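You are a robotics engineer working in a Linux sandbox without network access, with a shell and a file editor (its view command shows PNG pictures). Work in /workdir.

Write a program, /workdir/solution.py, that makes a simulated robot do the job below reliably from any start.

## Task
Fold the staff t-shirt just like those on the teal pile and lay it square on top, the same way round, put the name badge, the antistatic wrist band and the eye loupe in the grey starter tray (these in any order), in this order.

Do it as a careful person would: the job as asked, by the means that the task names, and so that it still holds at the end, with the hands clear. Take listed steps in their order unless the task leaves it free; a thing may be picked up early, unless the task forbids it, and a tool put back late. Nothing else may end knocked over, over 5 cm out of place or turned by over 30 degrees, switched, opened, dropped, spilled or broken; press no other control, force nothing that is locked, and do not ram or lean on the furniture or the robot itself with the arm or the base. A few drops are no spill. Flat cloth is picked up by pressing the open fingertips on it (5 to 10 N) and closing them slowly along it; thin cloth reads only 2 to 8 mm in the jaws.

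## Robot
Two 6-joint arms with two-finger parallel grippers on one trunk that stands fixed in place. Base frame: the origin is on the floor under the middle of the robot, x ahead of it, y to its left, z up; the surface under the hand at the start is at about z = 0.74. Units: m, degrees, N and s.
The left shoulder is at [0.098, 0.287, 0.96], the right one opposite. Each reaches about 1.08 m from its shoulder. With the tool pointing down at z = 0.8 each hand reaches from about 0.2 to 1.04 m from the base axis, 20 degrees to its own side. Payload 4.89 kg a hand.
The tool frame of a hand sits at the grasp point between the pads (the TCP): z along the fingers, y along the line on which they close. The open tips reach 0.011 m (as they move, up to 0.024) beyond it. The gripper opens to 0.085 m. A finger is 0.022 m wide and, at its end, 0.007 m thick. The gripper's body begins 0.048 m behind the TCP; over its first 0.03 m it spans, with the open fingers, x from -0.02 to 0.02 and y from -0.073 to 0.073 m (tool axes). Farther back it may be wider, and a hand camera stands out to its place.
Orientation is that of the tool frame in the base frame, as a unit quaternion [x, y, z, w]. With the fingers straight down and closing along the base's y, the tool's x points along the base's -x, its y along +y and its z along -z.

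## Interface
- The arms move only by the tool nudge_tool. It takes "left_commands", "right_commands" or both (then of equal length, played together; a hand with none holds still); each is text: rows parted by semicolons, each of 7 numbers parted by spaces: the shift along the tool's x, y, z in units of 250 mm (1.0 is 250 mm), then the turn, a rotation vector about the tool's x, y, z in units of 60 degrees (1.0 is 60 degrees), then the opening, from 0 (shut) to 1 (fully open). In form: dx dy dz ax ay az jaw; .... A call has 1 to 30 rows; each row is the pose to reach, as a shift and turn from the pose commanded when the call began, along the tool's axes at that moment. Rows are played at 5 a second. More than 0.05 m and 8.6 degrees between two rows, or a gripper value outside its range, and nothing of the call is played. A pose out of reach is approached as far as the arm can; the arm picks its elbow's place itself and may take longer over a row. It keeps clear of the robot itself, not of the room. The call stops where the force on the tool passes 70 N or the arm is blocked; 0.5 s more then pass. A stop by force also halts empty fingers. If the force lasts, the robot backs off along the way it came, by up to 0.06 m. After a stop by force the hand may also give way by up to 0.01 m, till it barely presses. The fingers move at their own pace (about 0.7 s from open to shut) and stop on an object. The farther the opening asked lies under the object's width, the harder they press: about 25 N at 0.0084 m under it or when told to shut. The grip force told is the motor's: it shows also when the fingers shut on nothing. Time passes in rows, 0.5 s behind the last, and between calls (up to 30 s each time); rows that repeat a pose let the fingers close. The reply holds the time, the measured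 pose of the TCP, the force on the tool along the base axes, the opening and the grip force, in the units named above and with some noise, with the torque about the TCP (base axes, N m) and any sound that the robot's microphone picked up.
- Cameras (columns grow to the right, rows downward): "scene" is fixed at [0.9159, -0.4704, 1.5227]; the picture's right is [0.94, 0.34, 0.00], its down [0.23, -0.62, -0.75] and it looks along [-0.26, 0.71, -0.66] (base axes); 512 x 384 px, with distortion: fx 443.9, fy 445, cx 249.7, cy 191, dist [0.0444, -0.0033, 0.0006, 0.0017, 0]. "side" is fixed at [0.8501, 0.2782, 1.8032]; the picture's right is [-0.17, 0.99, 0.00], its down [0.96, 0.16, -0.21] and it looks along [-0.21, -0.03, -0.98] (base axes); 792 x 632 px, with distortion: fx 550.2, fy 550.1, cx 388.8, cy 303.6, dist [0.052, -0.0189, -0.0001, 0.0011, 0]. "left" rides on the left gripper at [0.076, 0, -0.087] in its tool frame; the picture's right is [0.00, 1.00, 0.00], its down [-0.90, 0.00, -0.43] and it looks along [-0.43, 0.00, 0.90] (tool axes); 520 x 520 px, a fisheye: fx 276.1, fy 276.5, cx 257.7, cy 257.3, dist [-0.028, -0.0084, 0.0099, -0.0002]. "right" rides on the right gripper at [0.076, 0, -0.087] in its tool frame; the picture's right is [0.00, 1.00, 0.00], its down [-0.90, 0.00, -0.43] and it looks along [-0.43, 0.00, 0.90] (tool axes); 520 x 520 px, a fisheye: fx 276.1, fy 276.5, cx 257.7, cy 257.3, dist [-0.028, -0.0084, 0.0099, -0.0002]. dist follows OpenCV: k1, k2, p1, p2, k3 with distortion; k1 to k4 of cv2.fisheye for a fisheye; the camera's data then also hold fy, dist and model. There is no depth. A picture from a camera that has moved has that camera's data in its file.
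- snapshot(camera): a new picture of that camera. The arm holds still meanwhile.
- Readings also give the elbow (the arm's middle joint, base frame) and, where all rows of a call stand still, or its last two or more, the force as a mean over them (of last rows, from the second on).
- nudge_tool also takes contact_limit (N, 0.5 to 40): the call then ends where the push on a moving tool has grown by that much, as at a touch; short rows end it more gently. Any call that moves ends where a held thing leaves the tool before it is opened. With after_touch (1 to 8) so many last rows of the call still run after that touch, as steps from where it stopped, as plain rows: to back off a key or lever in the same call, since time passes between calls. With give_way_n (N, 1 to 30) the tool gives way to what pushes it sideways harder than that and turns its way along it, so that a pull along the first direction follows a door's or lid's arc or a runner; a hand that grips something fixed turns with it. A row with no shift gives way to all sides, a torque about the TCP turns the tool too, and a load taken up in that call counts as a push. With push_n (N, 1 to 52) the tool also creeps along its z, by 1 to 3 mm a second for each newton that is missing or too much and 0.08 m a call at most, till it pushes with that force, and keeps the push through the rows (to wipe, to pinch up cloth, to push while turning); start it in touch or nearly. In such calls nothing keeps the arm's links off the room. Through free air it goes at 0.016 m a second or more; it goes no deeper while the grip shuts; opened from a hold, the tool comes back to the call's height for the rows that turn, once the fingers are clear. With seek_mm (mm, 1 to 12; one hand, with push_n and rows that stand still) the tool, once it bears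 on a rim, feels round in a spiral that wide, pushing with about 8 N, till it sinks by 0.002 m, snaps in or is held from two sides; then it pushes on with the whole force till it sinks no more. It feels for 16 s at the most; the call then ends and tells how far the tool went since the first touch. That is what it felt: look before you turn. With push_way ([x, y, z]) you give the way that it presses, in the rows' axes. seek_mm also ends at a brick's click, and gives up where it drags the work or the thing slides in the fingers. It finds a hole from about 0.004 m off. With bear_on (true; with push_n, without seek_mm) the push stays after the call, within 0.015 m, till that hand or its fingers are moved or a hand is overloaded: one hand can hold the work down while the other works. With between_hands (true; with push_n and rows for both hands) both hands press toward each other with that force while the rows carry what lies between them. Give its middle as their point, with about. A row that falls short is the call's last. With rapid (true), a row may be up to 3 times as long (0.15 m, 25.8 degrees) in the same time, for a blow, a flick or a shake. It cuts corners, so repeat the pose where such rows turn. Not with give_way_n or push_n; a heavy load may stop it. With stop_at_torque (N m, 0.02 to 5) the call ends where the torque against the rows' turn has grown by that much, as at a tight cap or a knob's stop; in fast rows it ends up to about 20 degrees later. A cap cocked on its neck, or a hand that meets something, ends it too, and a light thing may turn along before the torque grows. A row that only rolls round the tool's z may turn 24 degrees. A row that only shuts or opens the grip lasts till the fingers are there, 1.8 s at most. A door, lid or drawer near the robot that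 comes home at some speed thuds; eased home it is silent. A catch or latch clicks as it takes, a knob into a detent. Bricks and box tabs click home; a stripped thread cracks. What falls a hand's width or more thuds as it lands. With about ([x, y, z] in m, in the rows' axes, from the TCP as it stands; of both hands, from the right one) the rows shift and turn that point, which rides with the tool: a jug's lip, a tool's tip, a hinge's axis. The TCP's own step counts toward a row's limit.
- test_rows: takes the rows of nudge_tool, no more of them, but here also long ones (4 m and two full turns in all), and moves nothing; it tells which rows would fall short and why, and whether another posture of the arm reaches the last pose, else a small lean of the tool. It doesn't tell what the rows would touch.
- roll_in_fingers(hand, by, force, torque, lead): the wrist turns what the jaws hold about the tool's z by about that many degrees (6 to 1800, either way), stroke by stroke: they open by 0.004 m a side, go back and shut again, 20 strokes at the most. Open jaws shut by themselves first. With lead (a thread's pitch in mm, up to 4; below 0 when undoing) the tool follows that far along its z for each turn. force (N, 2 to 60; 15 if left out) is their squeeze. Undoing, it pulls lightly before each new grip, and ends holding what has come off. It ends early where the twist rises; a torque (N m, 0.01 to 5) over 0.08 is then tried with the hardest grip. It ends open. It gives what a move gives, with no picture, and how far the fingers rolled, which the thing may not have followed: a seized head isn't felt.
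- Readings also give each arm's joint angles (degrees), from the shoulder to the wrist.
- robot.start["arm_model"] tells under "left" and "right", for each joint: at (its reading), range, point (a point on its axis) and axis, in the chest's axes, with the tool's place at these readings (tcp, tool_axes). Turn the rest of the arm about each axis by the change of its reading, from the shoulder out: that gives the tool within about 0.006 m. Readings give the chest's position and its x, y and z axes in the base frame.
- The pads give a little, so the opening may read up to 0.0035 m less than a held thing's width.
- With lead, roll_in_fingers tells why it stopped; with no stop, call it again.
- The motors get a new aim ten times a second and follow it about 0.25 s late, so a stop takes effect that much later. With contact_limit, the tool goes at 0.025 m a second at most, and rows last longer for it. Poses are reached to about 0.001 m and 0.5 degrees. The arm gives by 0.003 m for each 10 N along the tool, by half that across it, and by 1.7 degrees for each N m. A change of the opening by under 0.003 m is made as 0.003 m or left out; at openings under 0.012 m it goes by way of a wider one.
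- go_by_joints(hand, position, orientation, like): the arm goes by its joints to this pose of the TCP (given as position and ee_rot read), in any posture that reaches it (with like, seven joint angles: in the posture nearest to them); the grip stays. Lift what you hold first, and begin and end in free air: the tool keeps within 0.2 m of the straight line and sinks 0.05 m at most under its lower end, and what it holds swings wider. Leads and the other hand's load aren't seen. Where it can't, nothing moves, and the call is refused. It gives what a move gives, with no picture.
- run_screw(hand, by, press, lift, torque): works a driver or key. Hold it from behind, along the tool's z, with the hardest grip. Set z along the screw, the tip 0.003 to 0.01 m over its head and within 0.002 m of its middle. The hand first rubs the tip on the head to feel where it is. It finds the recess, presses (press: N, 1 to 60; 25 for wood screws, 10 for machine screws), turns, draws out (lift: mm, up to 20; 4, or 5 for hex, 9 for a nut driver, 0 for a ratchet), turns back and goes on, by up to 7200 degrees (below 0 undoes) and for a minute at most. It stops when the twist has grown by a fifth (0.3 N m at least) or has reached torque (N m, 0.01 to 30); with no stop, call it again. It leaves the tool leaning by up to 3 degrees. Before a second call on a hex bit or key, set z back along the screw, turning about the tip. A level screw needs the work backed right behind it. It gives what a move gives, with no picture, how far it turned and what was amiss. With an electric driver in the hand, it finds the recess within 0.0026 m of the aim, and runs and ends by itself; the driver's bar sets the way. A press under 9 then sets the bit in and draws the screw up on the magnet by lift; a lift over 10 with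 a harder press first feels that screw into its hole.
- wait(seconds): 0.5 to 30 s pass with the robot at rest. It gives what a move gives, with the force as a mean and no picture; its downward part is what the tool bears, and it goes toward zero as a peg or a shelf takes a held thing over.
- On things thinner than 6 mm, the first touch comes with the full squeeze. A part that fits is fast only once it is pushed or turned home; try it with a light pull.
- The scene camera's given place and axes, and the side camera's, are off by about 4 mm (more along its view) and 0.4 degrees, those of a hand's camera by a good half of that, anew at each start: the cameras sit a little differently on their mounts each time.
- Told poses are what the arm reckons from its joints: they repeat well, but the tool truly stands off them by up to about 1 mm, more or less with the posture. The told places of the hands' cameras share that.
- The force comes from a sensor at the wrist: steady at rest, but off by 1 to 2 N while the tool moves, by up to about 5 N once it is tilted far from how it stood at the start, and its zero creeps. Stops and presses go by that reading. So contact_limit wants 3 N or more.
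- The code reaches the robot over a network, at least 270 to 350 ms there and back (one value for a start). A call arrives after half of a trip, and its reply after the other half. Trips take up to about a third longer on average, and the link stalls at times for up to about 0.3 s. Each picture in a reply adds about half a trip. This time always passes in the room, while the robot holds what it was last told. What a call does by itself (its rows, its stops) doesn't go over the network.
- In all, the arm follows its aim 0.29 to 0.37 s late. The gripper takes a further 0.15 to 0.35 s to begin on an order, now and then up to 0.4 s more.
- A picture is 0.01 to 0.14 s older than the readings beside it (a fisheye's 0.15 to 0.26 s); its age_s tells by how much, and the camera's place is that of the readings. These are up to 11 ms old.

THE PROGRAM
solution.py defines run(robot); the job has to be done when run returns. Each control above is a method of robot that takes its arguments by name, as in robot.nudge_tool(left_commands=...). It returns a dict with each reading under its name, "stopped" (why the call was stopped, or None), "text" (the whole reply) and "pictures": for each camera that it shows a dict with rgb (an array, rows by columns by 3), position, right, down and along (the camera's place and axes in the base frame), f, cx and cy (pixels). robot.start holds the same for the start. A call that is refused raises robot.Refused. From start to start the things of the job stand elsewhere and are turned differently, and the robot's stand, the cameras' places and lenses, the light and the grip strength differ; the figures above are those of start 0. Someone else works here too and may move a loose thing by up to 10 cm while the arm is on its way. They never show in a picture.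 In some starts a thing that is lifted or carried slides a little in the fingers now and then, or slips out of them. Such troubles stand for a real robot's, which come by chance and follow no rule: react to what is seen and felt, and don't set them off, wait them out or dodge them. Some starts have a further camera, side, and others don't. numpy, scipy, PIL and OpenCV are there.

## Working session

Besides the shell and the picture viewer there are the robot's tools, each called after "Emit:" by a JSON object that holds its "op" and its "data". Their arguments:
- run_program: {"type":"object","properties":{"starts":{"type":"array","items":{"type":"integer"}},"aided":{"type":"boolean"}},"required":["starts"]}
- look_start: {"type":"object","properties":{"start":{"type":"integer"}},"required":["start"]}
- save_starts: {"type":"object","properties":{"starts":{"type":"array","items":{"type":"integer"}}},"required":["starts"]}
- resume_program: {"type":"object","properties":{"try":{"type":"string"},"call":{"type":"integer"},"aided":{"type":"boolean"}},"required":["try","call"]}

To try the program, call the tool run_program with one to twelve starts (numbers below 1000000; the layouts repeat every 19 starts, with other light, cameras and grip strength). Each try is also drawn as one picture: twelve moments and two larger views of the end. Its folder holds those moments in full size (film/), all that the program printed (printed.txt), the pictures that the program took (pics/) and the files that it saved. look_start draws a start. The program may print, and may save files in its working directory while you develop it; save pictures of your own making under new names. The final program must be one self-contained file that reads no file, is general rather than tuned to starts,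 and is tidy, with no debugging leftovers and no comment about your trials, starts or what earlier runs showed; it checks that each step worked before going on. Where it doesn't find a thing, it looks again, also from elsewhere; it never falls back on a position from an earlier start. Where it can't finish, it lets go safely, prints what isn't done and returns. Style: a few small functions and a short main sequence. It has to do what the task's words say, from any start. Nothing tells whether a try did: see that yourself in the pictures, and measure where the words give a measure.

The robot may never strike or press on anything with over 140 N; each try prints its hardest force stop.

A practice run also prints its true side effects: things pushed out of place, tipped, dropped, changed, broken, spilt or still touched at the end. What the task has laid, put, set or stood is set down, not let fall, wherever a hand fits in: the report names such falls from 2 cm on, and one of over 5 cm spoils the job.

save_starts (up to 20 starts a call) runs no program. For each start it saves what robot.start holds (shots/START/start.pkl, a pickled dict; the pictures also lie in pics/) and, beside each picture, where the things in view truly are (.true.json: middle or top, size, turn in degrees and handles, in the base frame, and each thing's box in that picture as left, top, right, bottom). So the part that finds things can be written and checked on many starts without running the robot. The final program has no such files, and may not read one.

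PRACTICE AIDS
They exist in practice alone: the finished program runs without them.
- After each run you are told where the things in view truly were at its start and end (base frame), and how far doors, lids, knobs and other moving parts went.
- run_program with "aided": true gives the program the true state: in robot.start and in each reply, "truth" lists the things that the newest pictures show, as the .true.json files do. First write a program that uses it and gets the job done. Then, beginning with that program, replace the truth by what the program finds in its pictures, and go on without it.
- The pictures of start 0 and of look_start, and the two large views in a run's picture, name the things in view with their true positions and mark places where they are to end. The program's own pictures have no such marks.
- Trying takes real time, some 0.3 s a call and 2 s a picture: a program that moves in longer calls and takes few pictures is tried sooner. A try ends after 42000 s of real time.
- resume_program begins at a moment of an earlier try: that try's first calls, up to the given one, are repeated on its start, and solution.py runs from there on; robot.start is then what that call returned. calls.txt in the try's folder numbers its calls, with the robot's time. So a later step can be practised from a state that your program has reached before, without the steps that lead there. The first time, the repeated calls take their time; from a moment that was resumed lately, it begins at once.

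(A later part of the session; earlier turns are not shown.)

```bash
cd /workdir; cat src/e_things.py; cat src/x6.py; cat dev/build.py; cat dev/sheet.py; cat dev/m1.py; cat dev/pair.py
```

```text
# ---------------------------------------------------------------- the small things

class Thing(NamedTuple):
    width: float      # between the jaws
    height: float
    mark: tuple       # size of the part by which it is recognised
    contrast: float   # how much that part stands out at least
    slot: tuple = ()  # its place in the tray


TRAY = Thing(0.13, 0.03, (0.138, 0.198), 0.45)
THINGS = {'name badge': Thing(0.024, 0.016, (0.024, 0.07), 0.63, (-0.029, -0.048)),
          'wrist band': Thing(0.056, 0.019, (0.056, 0.056), 0.3, (0.014, 0.012)),
          'eye loupe': Thing(0.037, 0.034, (0.024, 0.024), 0.5, (-0.016, 0.065))}
CARRY = 0.04          # how high above its place in the tray a small thing is carried


def likeness(view, name, in_tray):
    """How much each spot looks like this thing's mark."""
    red, green, blue = np.moveaxis(view.tone, -1, 0)
    if name == 'wrist band':
        return np.clip((blue / green - 1.2) / 0.5, 0, 1)
    if name == 'eye loupe':
        return np.clip((blue / red - 1.17) / 0.08, 0, 1) * np.clip(green / 0.15 - 2, 0, 1) * (blue > green)
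    if in_tray:
        return 2 * np.log(ndimage.grey_closing(green, 7))
    coolness = np.where((green < 1.12 * red) & (green > 0.3), blue / red, 1)
    if name == 'name badge':
        coolness /= cv2.medianBlur(np.clip(150 * coolness, 1, 255).astype(np.uint8), 71) / 150
    return np.clip((coolness - 1.02) / 0.08, 0, 1)


def stencil(name, angle, cell):
    """Weights that compare a thing's mark, turned by an angle, with what lies around it."""
    size = np.array(THINGS.get(name, TRAY).mark)
    half = int((np.hypot(*size) / 2 + 0.012) / cell)
    grid = np.stack(np.mgrid[-half:half + 1, -half:half + 1], -1) * cell
    out = (np.abs(Frame((0, 0), angle).local(grid)) - size / 2).max(-1)
    if size[0] == size[1]:
        out = np.linalg.norm(grid, axis=-1) - size[0] / 2
    if name == 'wrist band':
        out = np.maximum(out, -0.006 - out)
    inside, around = out <= 0, (out > 0) & (out < 0.01)
    return inside / inside.sum() - around / around.sum()


def find(picture, name, centre, reach, tray=None, in_tray=False):
    """The Frame of a thing within reach of a place, outside a tray or in it; None if it is not there."""
    thing, cell = THINGS.get(name, TRAY), 0.001 if name in THINGS else CELL
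    view = View(picture, thing.height, np.subtract(centre, reach + 0.11), np.add(centre, reach + 0.11), cell)
    score = likeness(view, name, in_tray).astype(np.float32) * view.seen
    allowed = (np.abs(view.xy - centre) < reach).all(-1)
    if tray:
        out = (np.abs(tray.local(view.xy)) - np.array(TRAY.mark) / 2).max(-1)
        allowed &= out < -0.01 if in_tray else out > 0.008
    trials = []
    for angle in range(0, 180, 2) if thing.mark[0] < thing.mark[1] else [90]:
        contrast = cv2.GaussianBlur(cv2.filter2D(score, -1, stencil(name, angle, cell)), (0, 0), 1) * allowed
        trials.append((contrast.max(), angle, *view.xy.reshape(-1, 2)[contrast.argmax()]))
    contrast, angle, *middle = max(trials)
    find.contrast, find.frame = contrast, Frame(middle, angle)  # DBG
    note(name, in_tray, contrast, np.array(middle), angle)  # DBG
    return Frame(middle, angle) if contrast > thing.contrast else None


def survey_things(arms, front):
    """The tray, and each thing that is not in it with its Frame, or None if it is not seen from anywhere."""
    for x, y, height in (0.27, 0.26, 0.3), (0.16, 0.2, 0.24), (0.36, 0.2, 0.24):
        picture = arms.look('left', (front + x, y), height)
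        tray, outside = find(picture, 'tray', (front + 0.3, 0.29), 0.24), dict.fromkeys(THINGS)
        for name in THINGS if tray else ():
            outside[name] = find(picture, name, (front + 0.27, 0.29), 0.25, tray)
            if not outside[name] and find(picture, name, tray.origin, 0.11, tray, in_tray=True):
                del outside[name]
        if not outside or any(outside.values()):
            break
    return tray, outside


def holding(thing, xy, floor, yaw, tilt, lean):
    """The pose of a hand that has a thing between its pads, with the fingertips just clear of the floor."""
    rot = tool(yaw, tilt, yaw) * Rotation.from_euler('x', lean, degrees=True)
    across, closing, along = rot.as_matrix().T
    low = 0.002 + 0.011 * abs(across[2]) + (thing.width / 2 + 0.012) * abs(closing[2])
    return above(xy, floor + thing.height / 2) + along * (low - thing.height / 2) / along[2], rot


def plan_carry(name, lying, tray, turn):
    """The least leaning pair of poses in which the left hand can take a thing and set it in the tray."""
    thing = THINGS[name]
    yaws = [lying.down - 180, lying.down] if thing.mark[0] < thing.mark[1] else [turn - 90]
    choices = [(abs(tilt) + 3 * abs(lean) + abs(yaw + 90) / 10, yaw, tilt, lean)
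               for yaw in yaws for tilt in range(-54, 1, 3) for lean in range(-21, 22, 3)]
    for _, yaw, tilt, lean in sorted(choices):
        take = holding(thing, lying.origin, 0, yaw, tilt, lean)
        put = holding(thing, tray.world(thing.slot), 0.004, tray.down - 180, tilt, lean)
        if all(fits('left', p + [0, 0, lift], rot) for p, rot in (take, put) for lift in (0, 0.1)):
            return take, put
    raise Trouble(f'the {name} is out of reach')


def approach(arms, name, lying, tray, turn):
    """Hover over a thing until it is seen to lie where the hand is about to take it; returns the two poses."""
    for _ in range(3):
        (p, rot), _ = plan_carry(name, lying, tray, turn)
        arms.go({'left': dict(at=p - rot.apply([0, 0, 0.02]) + [0, 0, 0.1], rot=rot, jaw=1)}, {'rows': 2})
        was, lying = lying, find(arms.picture('left'), name, lying.origin, 0.12, tray)
        if not lying:
            break
        if np.linalg.norm(lying.origin - was.origin) < 0.02:
            return plan_carry(name, lying, tray, turn)
    raise Trouble(f'the {name} is no longer where it was')


def set_down(arms, p, rot):
    """Carry the held thing over a pose and lower it until it touches; returns how far above the pose that was."""
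    arms.go({'left': dict(at=[*arms.place('left')[:2], p[2] + CARRY], rot=arms.rot('left')), 'step': 0.02},
            {'left': dict(at=p + [0, 0, CARRY], rot=rot), 'step': 0.025}, {'rows': 2})
    arms.go({'left': dict(at=p - [0, 0, 0.004], rot=rot), 'step': 0.004}, contact_limit=3.5)
    return arms.place('left')[2] - p[2]


def put_in_tray(arms, name, lying, tray, turn):
    width = THINGS[name].width
    take, put = approach(arms, name, lying, tray, turn)
    arms.go({'left': dict(at=take[0] + [0, 0, 0.04], rot=take[1], jaw=min(1, (width + 0.026) / 0.085)), 'rows': 4})
    if arms.go({'left': dict(at=take[0], rot=take[1]), 'step': 0.005}, contact_limit=6):
        raise Trouble(f'something is in the way of the fingers at the {name}')
    arms.go({'left': dict(jaw=(width - 0.012) / 0.085), 'rows': 4})
    if abs(arms.width('left') - width) > 0.008:
        raise Trouble(f'the {name} is not in the jaws')
    if set_down(arms, *put) > 0.02:
        set_down(arms, *take)
        raise Trouble(f'something is in the way of the {name} in the tray')
    arms.let_go('left', opening=(width + 0.012) / 0.085)


def fill_tray(arms, front):
    """Put the small things in the tray; returns the names of those that are not seen in it in the end."""
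    tries = dict.fromkeys(THINGS, 0)
    while True:
        tray, outside = survey_things(arms, front)
        name = min((name for name in outside if outside[name] and tries[name] < 5), key=tries.get, default=None)
        if not name:
            return list(outside)
        try:
            put_in_tray(arms, name, outside[name], tray, (0, 0, 40, -40, 75)[tries[name]])
        except Trouble as trouble:
            print(f'{name}: {trouble}')
            arms.let_go('left', opening=min(1, max(arms.width('left'), THINGS[name].width) / 0.085 + 0.15))
        tries[name] += 1


import os
START = int(os.getcwd().split('start')[-1]) if 'start' in os.getcwd() else 0
V = dict(drop=0, slack=0.048, out=0.07, h=0.27, again=1, comb=0.045, comb2=0.035, lean=8, lift=0.1, reach=0.1)
V.update([dict(), dict(comb=0, comb2=0, lift=0.16), dict(lean=0, lift=0.16, comb2=0)][START // 19 % 3])


def run(robot):
    arms = Arms(robot)
    try:
        bench = Bench(arms)
        for attempt in range(2):
            try:
                fold_onto_pile(arms, bench)
                arms.look('right', bench.home + [0.05, 0.3], 0.15)
                break
            except Trouble as trouble:
                print('TROUBLE', trouble)
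                if arms.state['time_s'] > 120:
                    break
                clear_lane(arms, bench)
    except Exception as e:
        import traceback
        print('FAILED', repr(e)[:200], [f.lineno for f in traceback.extract_tb(e.__traceback__)])
import sys,re
def build(parts,final=False,out='/workdir/solution.py'):
    s=''.join(open('/workdir/src/'+p+'.py').read() for p in parts)
    if final:
        s=re.sub(r'# DBG-BEGIN.*?# DBG-END\n\n\n','',s,flags=re.S)
        s=''.join(l for l in s.splitlines(True) if not l.rstrip().endswith('# DBG'))
    open(out,'w').write(s.rstrip()+'\n')
if __name__=='__main__':
    a=sys.argv[1:]; final='--final' in a; a=[x for x in a if x!='--final']; build(['a_head','dbg']+a,final)
import sys,glob,cv2,numpy as np
# sheet.py run tags cols [scale] [y_left y_right]: crops of the saved top views, one per start and tag
run,tags,cols=sys.argv[1],sys.argv[2].split(','),int(sys.argv[3]); sc=float(sys.argv[4]) if len(sys.argv)>4 else 1
yl,yr=(float(sys.argv[5]),float(sys.argv[6])) if len(sys.argv)>6 else (0.35,-0.85)
X0=[.425,.425,.225,.425,.325,.475,.475,.475,.475,.425,.425,.325,.525,.225,.475,.225,.425,.425,.375]
ims=[]
for d in sorted(sum([glob.glob(f'/workdir/runs/{r}*') for r in run.split(',')],[])):
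    k=int(d.split('start')[1].split('_')[0]); x0=X0[k%19]
    for f in sorted(sum([glob.glob(d+f'/v*_{t}.png') for t in tags],[])):
        im=cv2.imread(f); r=int((1.35-x0-0.7)/0.002); im=im[r:r+375,int((0.62-yl)/0.002):int((0.62-yr)/0.002)]
        im=cv2.resize(im,None,fx=sc,fy=sc,interpolation=cv2.INTER_AREA if sc<1 else cv2.INTER_CUBIC); cv2.putText(im,d.split('/')[-1].replace('start','')+' '+f.split('/')[-1][1:-4],(3,14),0,0.5,(0,0,255),1); ims.append(im)
while len(ims)%cols: ims.append(ims[0]*0)
cv2.imwrite('/tmp/m.jpg',np.vstack([np.hstack(ims[i:i+cols]) for i in range(0,len(ims),cols)]),[1,88])
"""Dry run of the shirt's motions with made-up sightings; with --rec writes src/x8.py, which has the robot test the paths."""
import sys,os; sys.path.insert(0,'/workdir'); import solution as S, numpy as np, cam, inspect
from mock import Mock,X0
from t4 import truths,N
os.makedirs('/tmp/mock',exist_ok=True); os.chdir('/tmp/mock'); S.QUIET=True; S.show=S.report=lambda *a,**k:None
S.log=lambda *a:print('    ',*[np.round(x,3) if not isinstance(x,str) else x for x in a]) if a[0] in('x',) else None
PY={1:-.619,2:-.596,10:-.617,13:-.618,15:-.605,16:-.627,17:-.564,18:-.534}
sp=S.slide_pile; tb=S.take_by_edge; play=S.Arms.play; REC=[]
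def rec(a,paths,**o):
    who=[f.function for f in inspect.stack()[1:6] if f.function not in('go','rec','slide','<lambda>')][:2]
    n=len(next(iter(paths.values()))); idx=np.unique(np.linspace(0,n-1,min(n,12)).astype(int))
    if who[0]!='press':
        out={}
        for h in S.SIDE:
            P=[(a.place(h),a.rot(h))]+[paths[h][i][:2] if h in paths else (a.place(h),a.rot(h)) for i in idx]
            out[h]=[np.round([*(p-r.apply([0,0,S.TIP])),*r.as_quat()],3).tolist() for p,r in P]
        REC.append((k,'/'.join(who),out))
    return play(a,paths,**o)
S.Arms.play=rec
for k in [int(a) for a in sys.argv[1:] if a[0]!='-']:
    k%=19; m=Mock(k,'--rec' in sys.argv); x0=m.x0; T=truths(k); own=T['teal staff t-shirt']['own_corners']; st={}
    S.front_edge=lambda v:x0
    S.find=lambda p,n,*a,**kw:S.Frame((T[N[n]].get('centre') or T[N[n]]['top'])[:2],T[N[n]]['yaw']%180)
    S.lobe=lambda v,c,a:(np.array(own[2][:2]),145)
    S.left_tip=lambda v,c:(np.array([min(x0+0.25,0.66),0.03]),10)
    def mo(v,c,b,p,g,s,t): st['n']=st.get('n',0)+1; return g,0
    S.match_outline=mo
    S.View.cloth=lambda s,w=None:np.ones(s.seen.shape,bool)
    S.View.lettering=lambda s,c:[np.zeros((100*(st['n']%2),2))]*2
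    S.rough_pile=lambda v:np.linalg.norm(v.xy-[x0+.23,-.63],axis=-1)<.1
    def init(s,*p): s.height=0.039; s.frame=S.Frame((x0+.226,PY.get(k,-.634)),181); s.size=np.array([.283,.353])
    S.Pile.__init__=init
    def slide(a,p,g): st['goal']=g; sp(a,p,g)
    S.slide_pile=slide
    def locate(s,v,w): s.frame=S.Frame(st['goal'],181)
    S.Pile.locate=locate
    S.edge=lambda f,p,ax,sg,span:np.array([1,1])*((0.143 if span[0]<0.6 else 0.125)*sg if ax==0 else .692 if len(p)>9 else f.local(p)[:,1].max())
    S.take_by_edge=lambda a,f,p,sg:tb(a,f,f.world(np.array([[0,0.015],[0,.375]])-[0,.195*(abs(f.down)>150)]),sg)
    def pk(s,v,c,g): s.frame=g; s.points=None; s.widths=np.array([.283,.283]); s.length=.36; s.slant=s.sticking=s.off_middle=0
    S.Packet.__init__=pk
    print('== start',k,x0); S.run(m); print('time',round(m.t),'calls',m.n)
if '--rec' in sys.argv:
    open('/workdir/src/x8.py','w').write('REC = '+repr(REC)+'''
import re, os
def run(robot):
    s = robot.start
    part = 0
    for k, who, out in REC:
        c = {}
        for h, P in out.items():
            back = Rotation.from_quat(s[h + '_ee_rot']).inv()
            c[h + '_commands'] = '; '.join(' '.join('%.4f' % v for v in [*back.apply(np.array(p[:3]) - s[h + '_position']) / 0.25, *(back * Rotation.from_quat(p[3:])).as_rotvec(degrees=True) / 60, 0.5]) for p in P)
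        try:
            t = robot.test_rows(**c)['text']
        except robot.Refused as e:
            t = 'REFUSED short ' + str(e)
        open('trace.txt', 'a').write(repr((k, who, t, out['left'][-1][:3], out['right'][-1][:3])) + '\\n')
''')
    print(len(REC))
import sys,glob,re,numpy as np; sys.path.insert(0,'/workdir/dev')
from kin import fk,ik,Rot,AM
RAD=np.array([.06,.055,.055,.042,.042,.042,.045,.03])
def caps(h,q):
    P,R,pts,ax=fk(h,q); off=pts[1]-pts[0]; e2=pts[3]+off*0.95
    return np.array([(pts[0],pts[1]),(pts[1],e2),(e2,pts[3]),(pts[3],pts[4]),(pts[4],pts[5]),(pts[5],pts[6]),(pts[6],P-R[:,2]*0.06),(P+R@[0.076,0,-0.087],P+R@[0.04,0,-0.11])])
def gap(ql,qr):
    t=np.linspace(0,1,14)[None,:,None]
    a,b=[c[:,:1]+(c[:,1:]-c[:,:1])*t for c in(caps('left',ql),caps('right',qr))]
    d=np.linalg.norm(a[:,None,:,None]-b[None,:,None],axis=-1).min((2,3))-RAD[:,None]-RAD[None]
    return d.min(),np.unravel_index(d.argmin(),d.shape)
def solve(h,p,r,q=None):
    if q is None:
        q=np.array(AM[h]['at'],float); P0,R0,_,_=fk(h,q); r0=Rot.from_matrix(R0); d=(r0.inv()*r).as_rotvec()
        for t in (0.25,0.5,0.75): q,e,_=ik(h,P0+(np.array(p)-P0)*t,r0*Rot.from_rotvec(d*t),q,25)
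    return ik(h,np.array(p),r,q,25)[0]
if __name__=='__main__':
    exec(open('/workdir/src/x8.py').readline()); rows=[]
    for k,who,out in REC:
        q={h:None for h in out}; G=[]
        for i in range(len(out['left'])):
            for h in out: q[h]=solve(h,out[h][i][:3],Rot.from_quat(out[h][i][3:]),q[h])
            G.append((*gap(q['left'],q['right']),out['left'][i][:3],out['right'][i][:3]))
        g=min(G); rows.append((round(g[0],3),tuple(map(int,g[1])),k,who,g[2],g[3]))
    for r in sorted(rows)[:int(sys.argv[1])]: print(*r)
```

```bash
cd /workdir; python3 dev/build.py b_arm c_see d_shirt e_things x6; python3 -c "import ast;ast.parse(open('solution.py').read())"; nproc
```

```text
2
```

Emit:
{"op": "run_program", "data": {"starts": [297,288,319,313,331,327], "aided": true}}

```text
start 297: the program ran to its end; ended at 314 s after 78 calls; force stops 0; side effects: none; picture: runs/018_start297/film.png
truly, at the start (base frame, m): teal staff t-shirt middle [0.754, -0.072, 0.784], its own corners (two of the hem, then the upper outer ends) [[0.66, -0.081, 0.744], [0.765, -0.052, 0.742], [0.676, -0.201, 0.752], [0.685, -0.012, 0.741]], the middle of its top edge [0.866, -0.103, 0.744], 12% lying open; name badge middle [0.598, 0.396, 0.748], turned 164.0 degrees; grey starter tray inside top [0.87, 0.359, 0.744], turned -91.0 degrees; antistatic wrist band middle [0.682, 0.286, 0.749], turned 95.0 degrees; eye loupe middle [0.686, 0.393, 0.757], turned 89.0 degrees
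truly, at the end (base frame, m): teal staff t-shirt middle [0.748, -0.657, 0.791], its own corners (two of the hem, then the upper outer ends) [[0.859, -0.52, 0.805], [0.906, -0.713, 0.784], [0.81, -0.588, 0.78], [0.785, -0.723, 0.797]], the middle of its top edge [0.924, -0.668, 0.781], 28% lying open; name badge middle [0.598, 0.396, 0.748], turned 164.0 degrees; grey starter tray inside top [0.87, 0.359, 0.744], turned -91.0 degrees; antistatic wrist band middle [0.682, 0.286, 0.749], turned 95.0 degrees; eye loupe middle [0.686, 0.393, 0.757], turned 89.0 degrees; folded teal t-shirt middle [0.763, -0.63, 0.769], turned -85.0 degrees; folded teal t-shirt middle [0.768, -0.629, 0.749], turned -87.0 degrees; yellow screen cloth middle [1.038, -0.684, 0.761], its own corners [[1.042, -0.575, 0.742], [1.091, -0.655, 0.747], [0.963, -0.786, 0.741], [0.994, -0.651, 0.741]], 21% lying open
bench 0.52 0.225 [0.746, -0.637] [0.282, 0.352] 0.041 lack -0.006
pinch 4.8
pinch 4.1
diagonal 0.005 925 [0.19, 0.66]
pinch 4.8
flat 0.003 88.0 crease [-0.137, -0.157] [-0.145, -0.14] 0
pinch 4.1 4.4
hem [[-0.118, 0.689], [0.18, 0.681]] 0.003
side [-0.132, -0.162] top 0.02 length 0.362
pinch 5.4 7.5
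parked at [0.019, 0.002] 0.7 w [0.315, 0.271] l 0.342 slant 10.1 out 0.013 print [-0.021, 0.026] -0.3
side [0.152, 0.137] top -0.171 length 0.345
pinch 7.1 2.0
again 8.2
parked at [0.005, 0.006] -2.8 w [0.291, 0.273] l 0.345 slant 6.4 out 0.008 print [-0.004, 0.023] -0.9
slid [-0.004, -0.001] 183.367 [0.284, 0.352]
side [-0.15, -0.133] top -0.173 length 0.342
pinch 8.2 3.7
again 8.5
laid at [-0.014, 0.003] -1.0 w [0.302, 0.282] l 0.344 slant 4.6 out 0.011 print [-0.021, 0.019] -0.3
slid [0.005, -0.01] 181.614 [0.316, 0.369]

start 288: the program ran to its end; ended at 234 s after 59 calls; force stops 0; side effects: staff tee is still touched; picture: runs/018_start288/film.png
truly, at the start (base frame, m): teal staff t-shirt middle [0.625, -0.138, 0.784], its own corners (two of the hem, then the upper outer ends) [[0.531, -0.125, 0.744], [0.64, -0.122, 0.742], [0.518, -0.246, 0.752], [0.572, -0.064, 0.741]], the middle of its top edge [0.726, -0.195, 0.744], 12% lying open; name badge middle [0.496, 0.344, 0.748], turned 163.0 degrees; grey starter tray inside top [0.727, 0.387, 0.744], turned -95.0 degrees; antistatic wrist band middle [0.585, 0.312, 0.749], turned -86.0 degrees; eye loupe middle [0.575, 0.43, 0.757], turned -67.0 degrees
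truly, at the end (base frame, m): teal staff t-shirt middle [0.63, -0.07, 0.893], its own corners (two of the hem, then the upper outer ends) [[0.764, -0.01, 1.0], [0.734, 0.026, 0.742], [0.672, 0.029, 0.741], [0.626, -0.074, 0.886]], the middle of its top edge [0.803, -0.064, 0.944], 13% lying open; name badge middle [0.496, 0.344, 0.748], turned 163.0 degrees; grey starter tray inside top [0.727, 0.387, 0.744], turned -95.0 degrees; antistatic wrist band middle [0.585, 0.312, 0.749], turned -86.0 degrees; eye loupe middle [0.575, 0.43, 0.757], turned -67.0 degrees
bench 0.426 0.225 [0.647, -0.638] [0.284, 0.354] 0.035 lack -0.006
pinch 5.1
pinch 6.1
diagonal 0.004 835 [0.233, 0.573]
pinch 4.4
flat 0.005 90.0 crease [-0.14, -0.112] [-0.126, -0.126] 0
pinch 4.4 4.4
hem [[-0.104, 0.672], [0.18, 0.687]] -0.014
side [-0.14, -0.159] top 0.036 length 0.341
pinch 7.5 8.2
parked at [0.008, 0.016] -6.9 w [0.275, 0.253] l 0.335 slant 6.1 out 0.021 print [-0.026, 0.042] -1.5
side [0.132, 0.122] top -0.169 length 0.334
pinch 6.5 8.2
parked at [0.007, 0.006] 2.7 w [0.302, 0.321] l 0.334 slant 4.2 out 0.008 print [0.012, 0.039] 8.0
side [0.152, 0.16] top -0.167 length 0.331
pinch 7.5 8.5
, approached as far as the arm can: row 12 (row 12: the arm would meet the other arm; short by 0.013 m and 0.0 degrees)
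left joint
TROUBLE an arm cannot follow its path

start 319: the program ran to its end; ended at 274 s after 84 calls; force stops 0; side effects: staff pile was pushed out of place; picture: runs/018_start319/film.png
truly, at the start (base frame, m): teal staff t-shirt middle [0.466, -0.092, 0.784], its own corners (two of the hem, then the upper outer ends) [[0.372, -0.086, 0.744], [0.48, -0.075, 0.742], [0.367, -0.207, 0.752], [0.407, -0.023, 0.741]], the middle of its top edge [0.571, -0.141, 0.744], 12% lying open; name badge middle [0.306, 0.328, 0.748], turned -43.0 degrees; grey starter tray inside top [0.552, 0.24, 0.744], turned -93.0 degrees; antistatic wrist band middle [0.401, 0.277, 0.749], turned -93.0 degrees; eye loupe middle [0.405, 0.361, 0.757], turned -103.0 degrees; grey starter tray middle [0.552, 0.24, 0.755], turned -93.0 degrees
truly, at the end (base frame, m): teal staff t-shirt middle [0.538, -0.207, 0.749], its own corners (two of the hem, then the upper outer ends) [[0.401, -0.157, 0.749], [0.359, -0.573, 0.785], [0.788, -0.35, 0.741], [0.369, 0.15, 0.754]], the middle of its top edge [0.686, -0.017, 0.742], 59% lying open; name badge middle [0.306, 0.328, 0.748], turned -43.0 degrees; grey starter tray inside top [0.552, 0.24, 0.744], turned -93.0 degrees; antistatic wrist band middle [0.401, 0.277, 0.749], turned -93.0 degrees; eye loupe middle [0.405, 0.361, 0.757], turned -103.0 degrees; grey starter tray middle [0.552, 0.24, 0.755], turned -93.0 degrees
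bench 0.244 0.123 [0.441, -0.607] [0.282, 0.354] 0.034 lack 0.126
slid [-0.002, 0.003] 180.855 [0.28, 0.351]
pinch 3.2
pinch 4.0
diagonal 0.007 906 [0.193, 0.668]
pinch 4.4
pinch 3.2
pinch 5.2
pinch 4.0
pinch 3.2
pinch 4.0
diagonal 0.012 851 [0.395, 0.577]
TROUBLE the shirt does not open out

start 313: the program ran to its end; ended at 243 s after 58 calls; force stops 0; side effects: staff tee is still touched; picture: runs/018_start313/film.png
truly, at the start (base frame, m): teal staff t-shirt middle [0.691, -0.113, 0.784], its own corners (two of the hem, then the upper outer ends) [[0.597, -0.114, 0.745], [0.704, -0.095, 0.742], [0.601, -0.235, 0.752], [0.628, -0.048, 0.741]], the middle of its top edge [0.8, -0.154, 0.744], 12% lying open; name badge middle [0.488, 0.31, 0.748], turned -77.0 degrees; grey starter tray inside top [0.75, 0.308, 0.744], turned -92.0 degrees; antistatic wrist band middle [0.561, 0.288, 0.749], turned -96.0 degrees; eye loupe middle [0.617, 0.408, 0.757], turned -27.0 degrees
truly, at the end (base frame, m): teal staff t-shirt middle [0.678, -0.043, 0.946], its own corners (two of the hem, then the upper outer ends) [[0.803, -0.085, 1.183], [0.813, -0.099, 0.941], [0.459, 0.017, 0.741], [0.736, -0.057, 0.811]], the middle of its top edge [0.662, -0.08, 0.742], 13% lying open; name badge middle [0.488, 0.31, 0.748], turned -77.0 degrees; grey starter tray inside top [0.75, 0.308, 0.744], turned -92.0 degrees; antistatic wrist band middle [0.561, 0.288, 0.749], turned -96.0 degrees; eye loupe middle [0.617, 0.408, 0.757], turned -27.0 degrees
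bench 0.43 0.192 [0.649, -0.638] [0.284, 0.354] 0.034 lack 0.027
slid [-0.002, 0.005] 180.0 [0.28, 0.354]
pinch 4.8
pinch 4.8
diagonal 0.004 732 [0.205, 0.641]
pinch 4.8
flat 0.004 87.667 crease [-0.146, -0.147] [-0.14, -0.121] 0
pinch 3.9 2.0
again 3.1
hem [[-0.099, 0.685], [0.18, 0.681]] -0.026
side [-0.142, -0.168] top 0.024 length 0.353
pinch 7.3 5.3
parked at [0.014, 0.051] 5.4 w [0.24, 0.296] l 0.355 slant 12.8 out 0.038 print None 99
side [0.124, 0.146] top -0.177 length 0.348
pinch 1.7 6.7
again 1.1
TROUBLE the left hand holds no cloth

start 331: the program ran to its end; ended at 273 s after 77 calls; force stops 0; side effects: staff pile was pushed out of place; picture: runs/018_start331/film.png
truly, at the start (base frame, m): teal staff t-shirt middle [0.698, -0.095, 0.784], its own corners (two of the hem, then the upper outer ends) [[0.604, -0.087, 0.744], [0.712, -0.079, 0.742], [0.596, -0.207, 0.752], [0.641, -0.024, 0.741]], the middle of its top edge [0.801, -0.147, 0.744], 12% lying open; name badge middle [0.548, 0.323, 0.748], turned -63.0 degrees; grey starter tray inside top [0.786, 0.256, 0.744], turned -101.0 degrees; antistatic wrist band middle [0.639, 0.311, 0.749], turned -63.0 degrees; eye loupe middle [0.618, 0.411, 0.757], turned -71.0 degrees
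truly, at the end (base frame, m): teal staff t-shirt middle [0.695, -0.249, 0.747], its own corners (two of the hem, then the upper outer ends) [[0.629, 0.106, 0.742], [0.794, 0.07, 0.742], [0.985, -0.439, 0.742], [0.704, -0.371, 0.746]], the middle of its top edge [0.644, -0.543, 0.742], 68% lying open; name badge middle [0.548, 0.323, 0.748], turned -63.0 degrees; grey starter tray inside top [0.786, 0.256, 0.744], turned -101.0 degrees; antistatic wrist band middle [0.639, 0.311, 0.749], turned -63.0 degrees; eye loupe middle [0.618, 0.411, 0.757], turned -71.0 degrees
bench 0.478 0.128 [0.701, -0.633] [0.286, 0.358] 0.033 lack 0.097
slid [-0.001, 0.01] 180.0 [0.282, 0.356]
pinch 8.0
TROUBLE stopped in row 17 (right hand): the held thing left the tool; the commanded pose is now the measured one
pinch 4.8
pinch 7.2
pinch 5.6
pinch 2.9
diagonal 0.005 0 [0.246, 0.639]
pinch 6.7
pinch 4.8
diagonal 0.005 822 [0.268, 0.633]
pinch 6.1
flat 0.008 91.667 crease [-0.155, -0.121] [-0.102, -0.101] 0
TROUBLE the shirt does not lie flat on its face

start 327: the program ran to its end; ended at 402 s after 113 calls; force stops 0; side effects: none; picture: runs/018_start327/film.png
truly, at the start (base frame, m): teal staff t-shirt middle [0.553, -0.156, 0.784], its own corners (two of the hem, then the upper outer ends) [[0.458, -0.149, 0.744], [0.566, -0.139, 0.742], [0.452, -0.27, 0.752], [0.495, -0.086, 0.741]], the middle of its top edge [0.657, -0.207, 0.744], 12% lying open; name badge middle [0.384, 0.349, 0.748], turned 157.0 degrees; grey starter tray inside top [0.649, 0.384, 0.744], turned -98.0 degrees; antistatic wrist band middle [0.465, 0.276, 0.749], turned -81.0 degrees; eye loupe middle [0.453, 0.423, 0.757], turned -40.0 degrees; grey starter tray middle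 [0.649, 0.384, 0.755], turned -98.0 degrees
truly, at the end (base frame, m): teal staff t-shirt middle [0.557, -0.151, 0.748], its own corners (two of the hem, then the upper outer ends) [[0.404, -0.515, 0.781], [0.664, -0.247, 0.745], [0.382, 0.209, 0.747], [0.828, -0.292, 0.741]], the middle of its top edge [0.712, 0.049, 0.747], 61% lying open; name badge middle [0.384, 0.349, 0.748], turned 157.0 degrees; grey starter tray inside top [0.649, 0.384, 0.744], turned -98.0 degrees; antistatic wrist band middle [0.465, 0.276, 0.749], turned -81.0 degrees; eye loupe middle [0.453, 0.423, 0.757], turned -40.0 degrees; grey starter tray middle [0.649, 0.384, 0.755], turned -98.0 degrees
bench 0.326 0.225 [0.549, -0.635] [0.286, 0.358] 0.037 lack -0.002
pinch 6.8
pinch 5.6
diagonal 0.005 841 [0.192, 0.657]
pinch 6.4
flat 0.006 85.0 crease [-0.141, -0.175] [-0.161, -0.158] 0
TROUBLE the shirt does not lie flat on its face
pinch 5.2
pinch 5.2
diagonal 0.006 839 [0.278, 0.631]
pinch 6.8
pinch 6.0
pinch 8.0
diagonal 0.013 0 [0.153, 0.654]
pinch 8.0
pinch 6.4
pinch 6.0
pinch 5.6
diagonal 0.011 0 [0.403, 0.574]
TROUBLE the shirt does not open out
```

```bash
cd /workdir; ls runs/018_start297; python3 dev/sheet.py 018 diagonal 4 0.75 0.35 -0.85
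```

```text
calls.txt
film
film.png
pics
printed.txt
solution.py
trace.txt
v01_heap.png
v02_trail.png
v03_diagonal.png
v04_flat.png
v05_double.png
v06_parked.png
v07_parked.png
v08_laid.png
```

View /tmp/m.jpg

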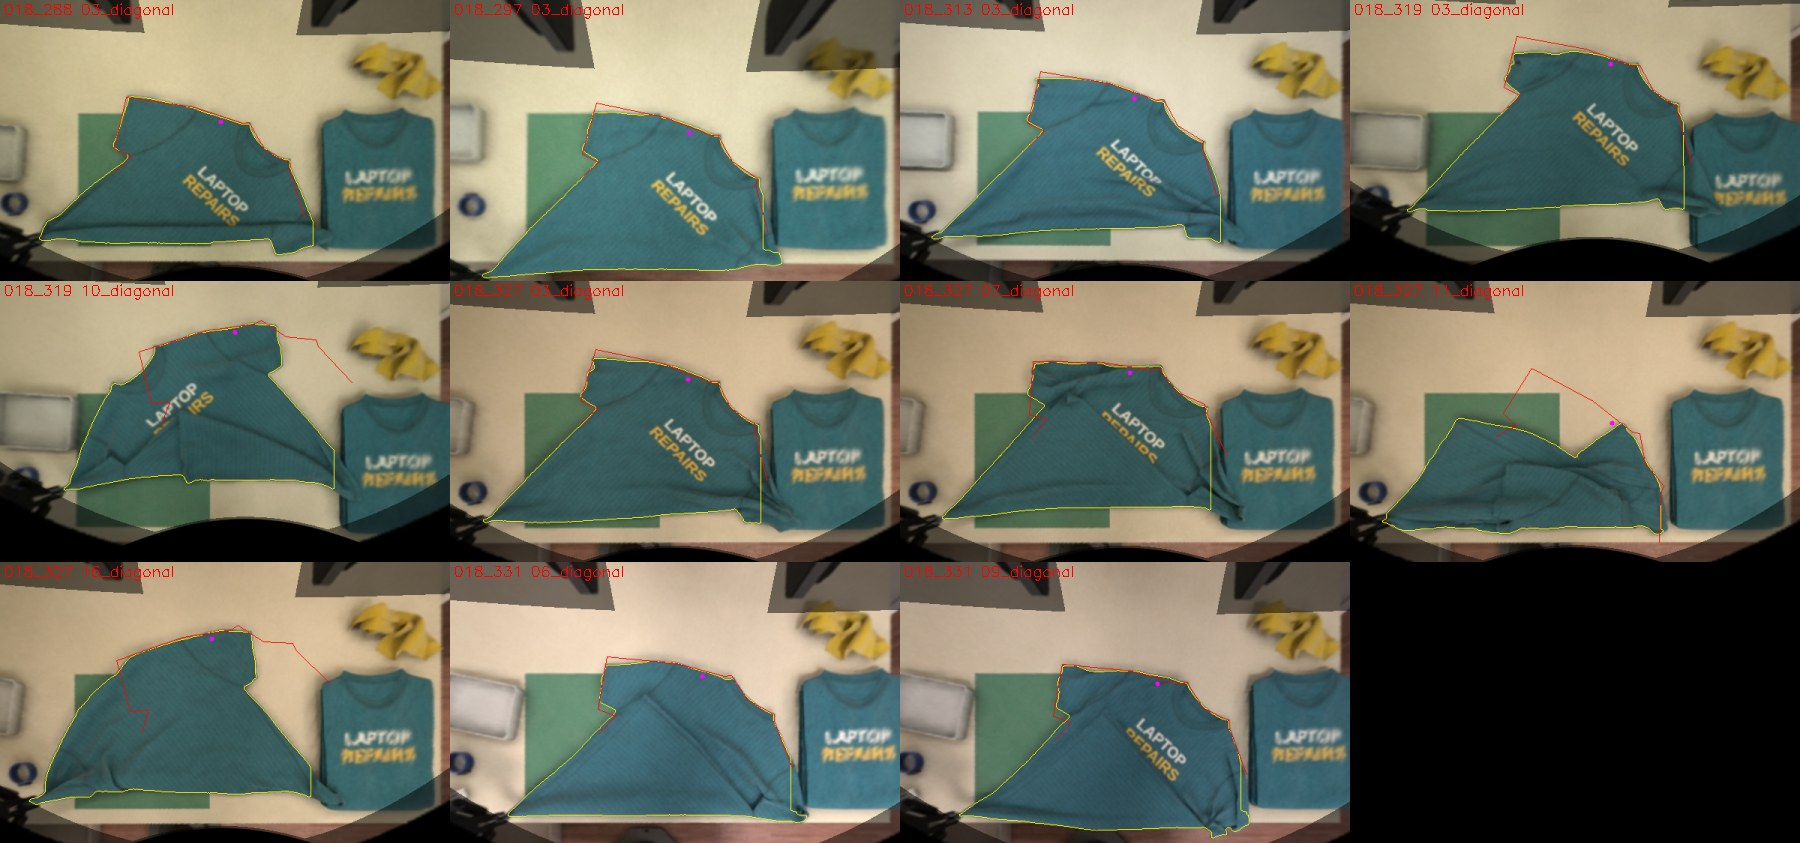

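```bash
cd /workdir; python3 dev/sheet.py 018 flat,double 4 0.8 0.35 -0.65; cp /tmp/m.jpg /tmp/m1.jpg; python3 dev/sheet.py 018 parked,laid 4 1.3 0.25 -0.5; cp /tmp/m.jpg /tmp/m2.jpg
```

```text
(no output)
```

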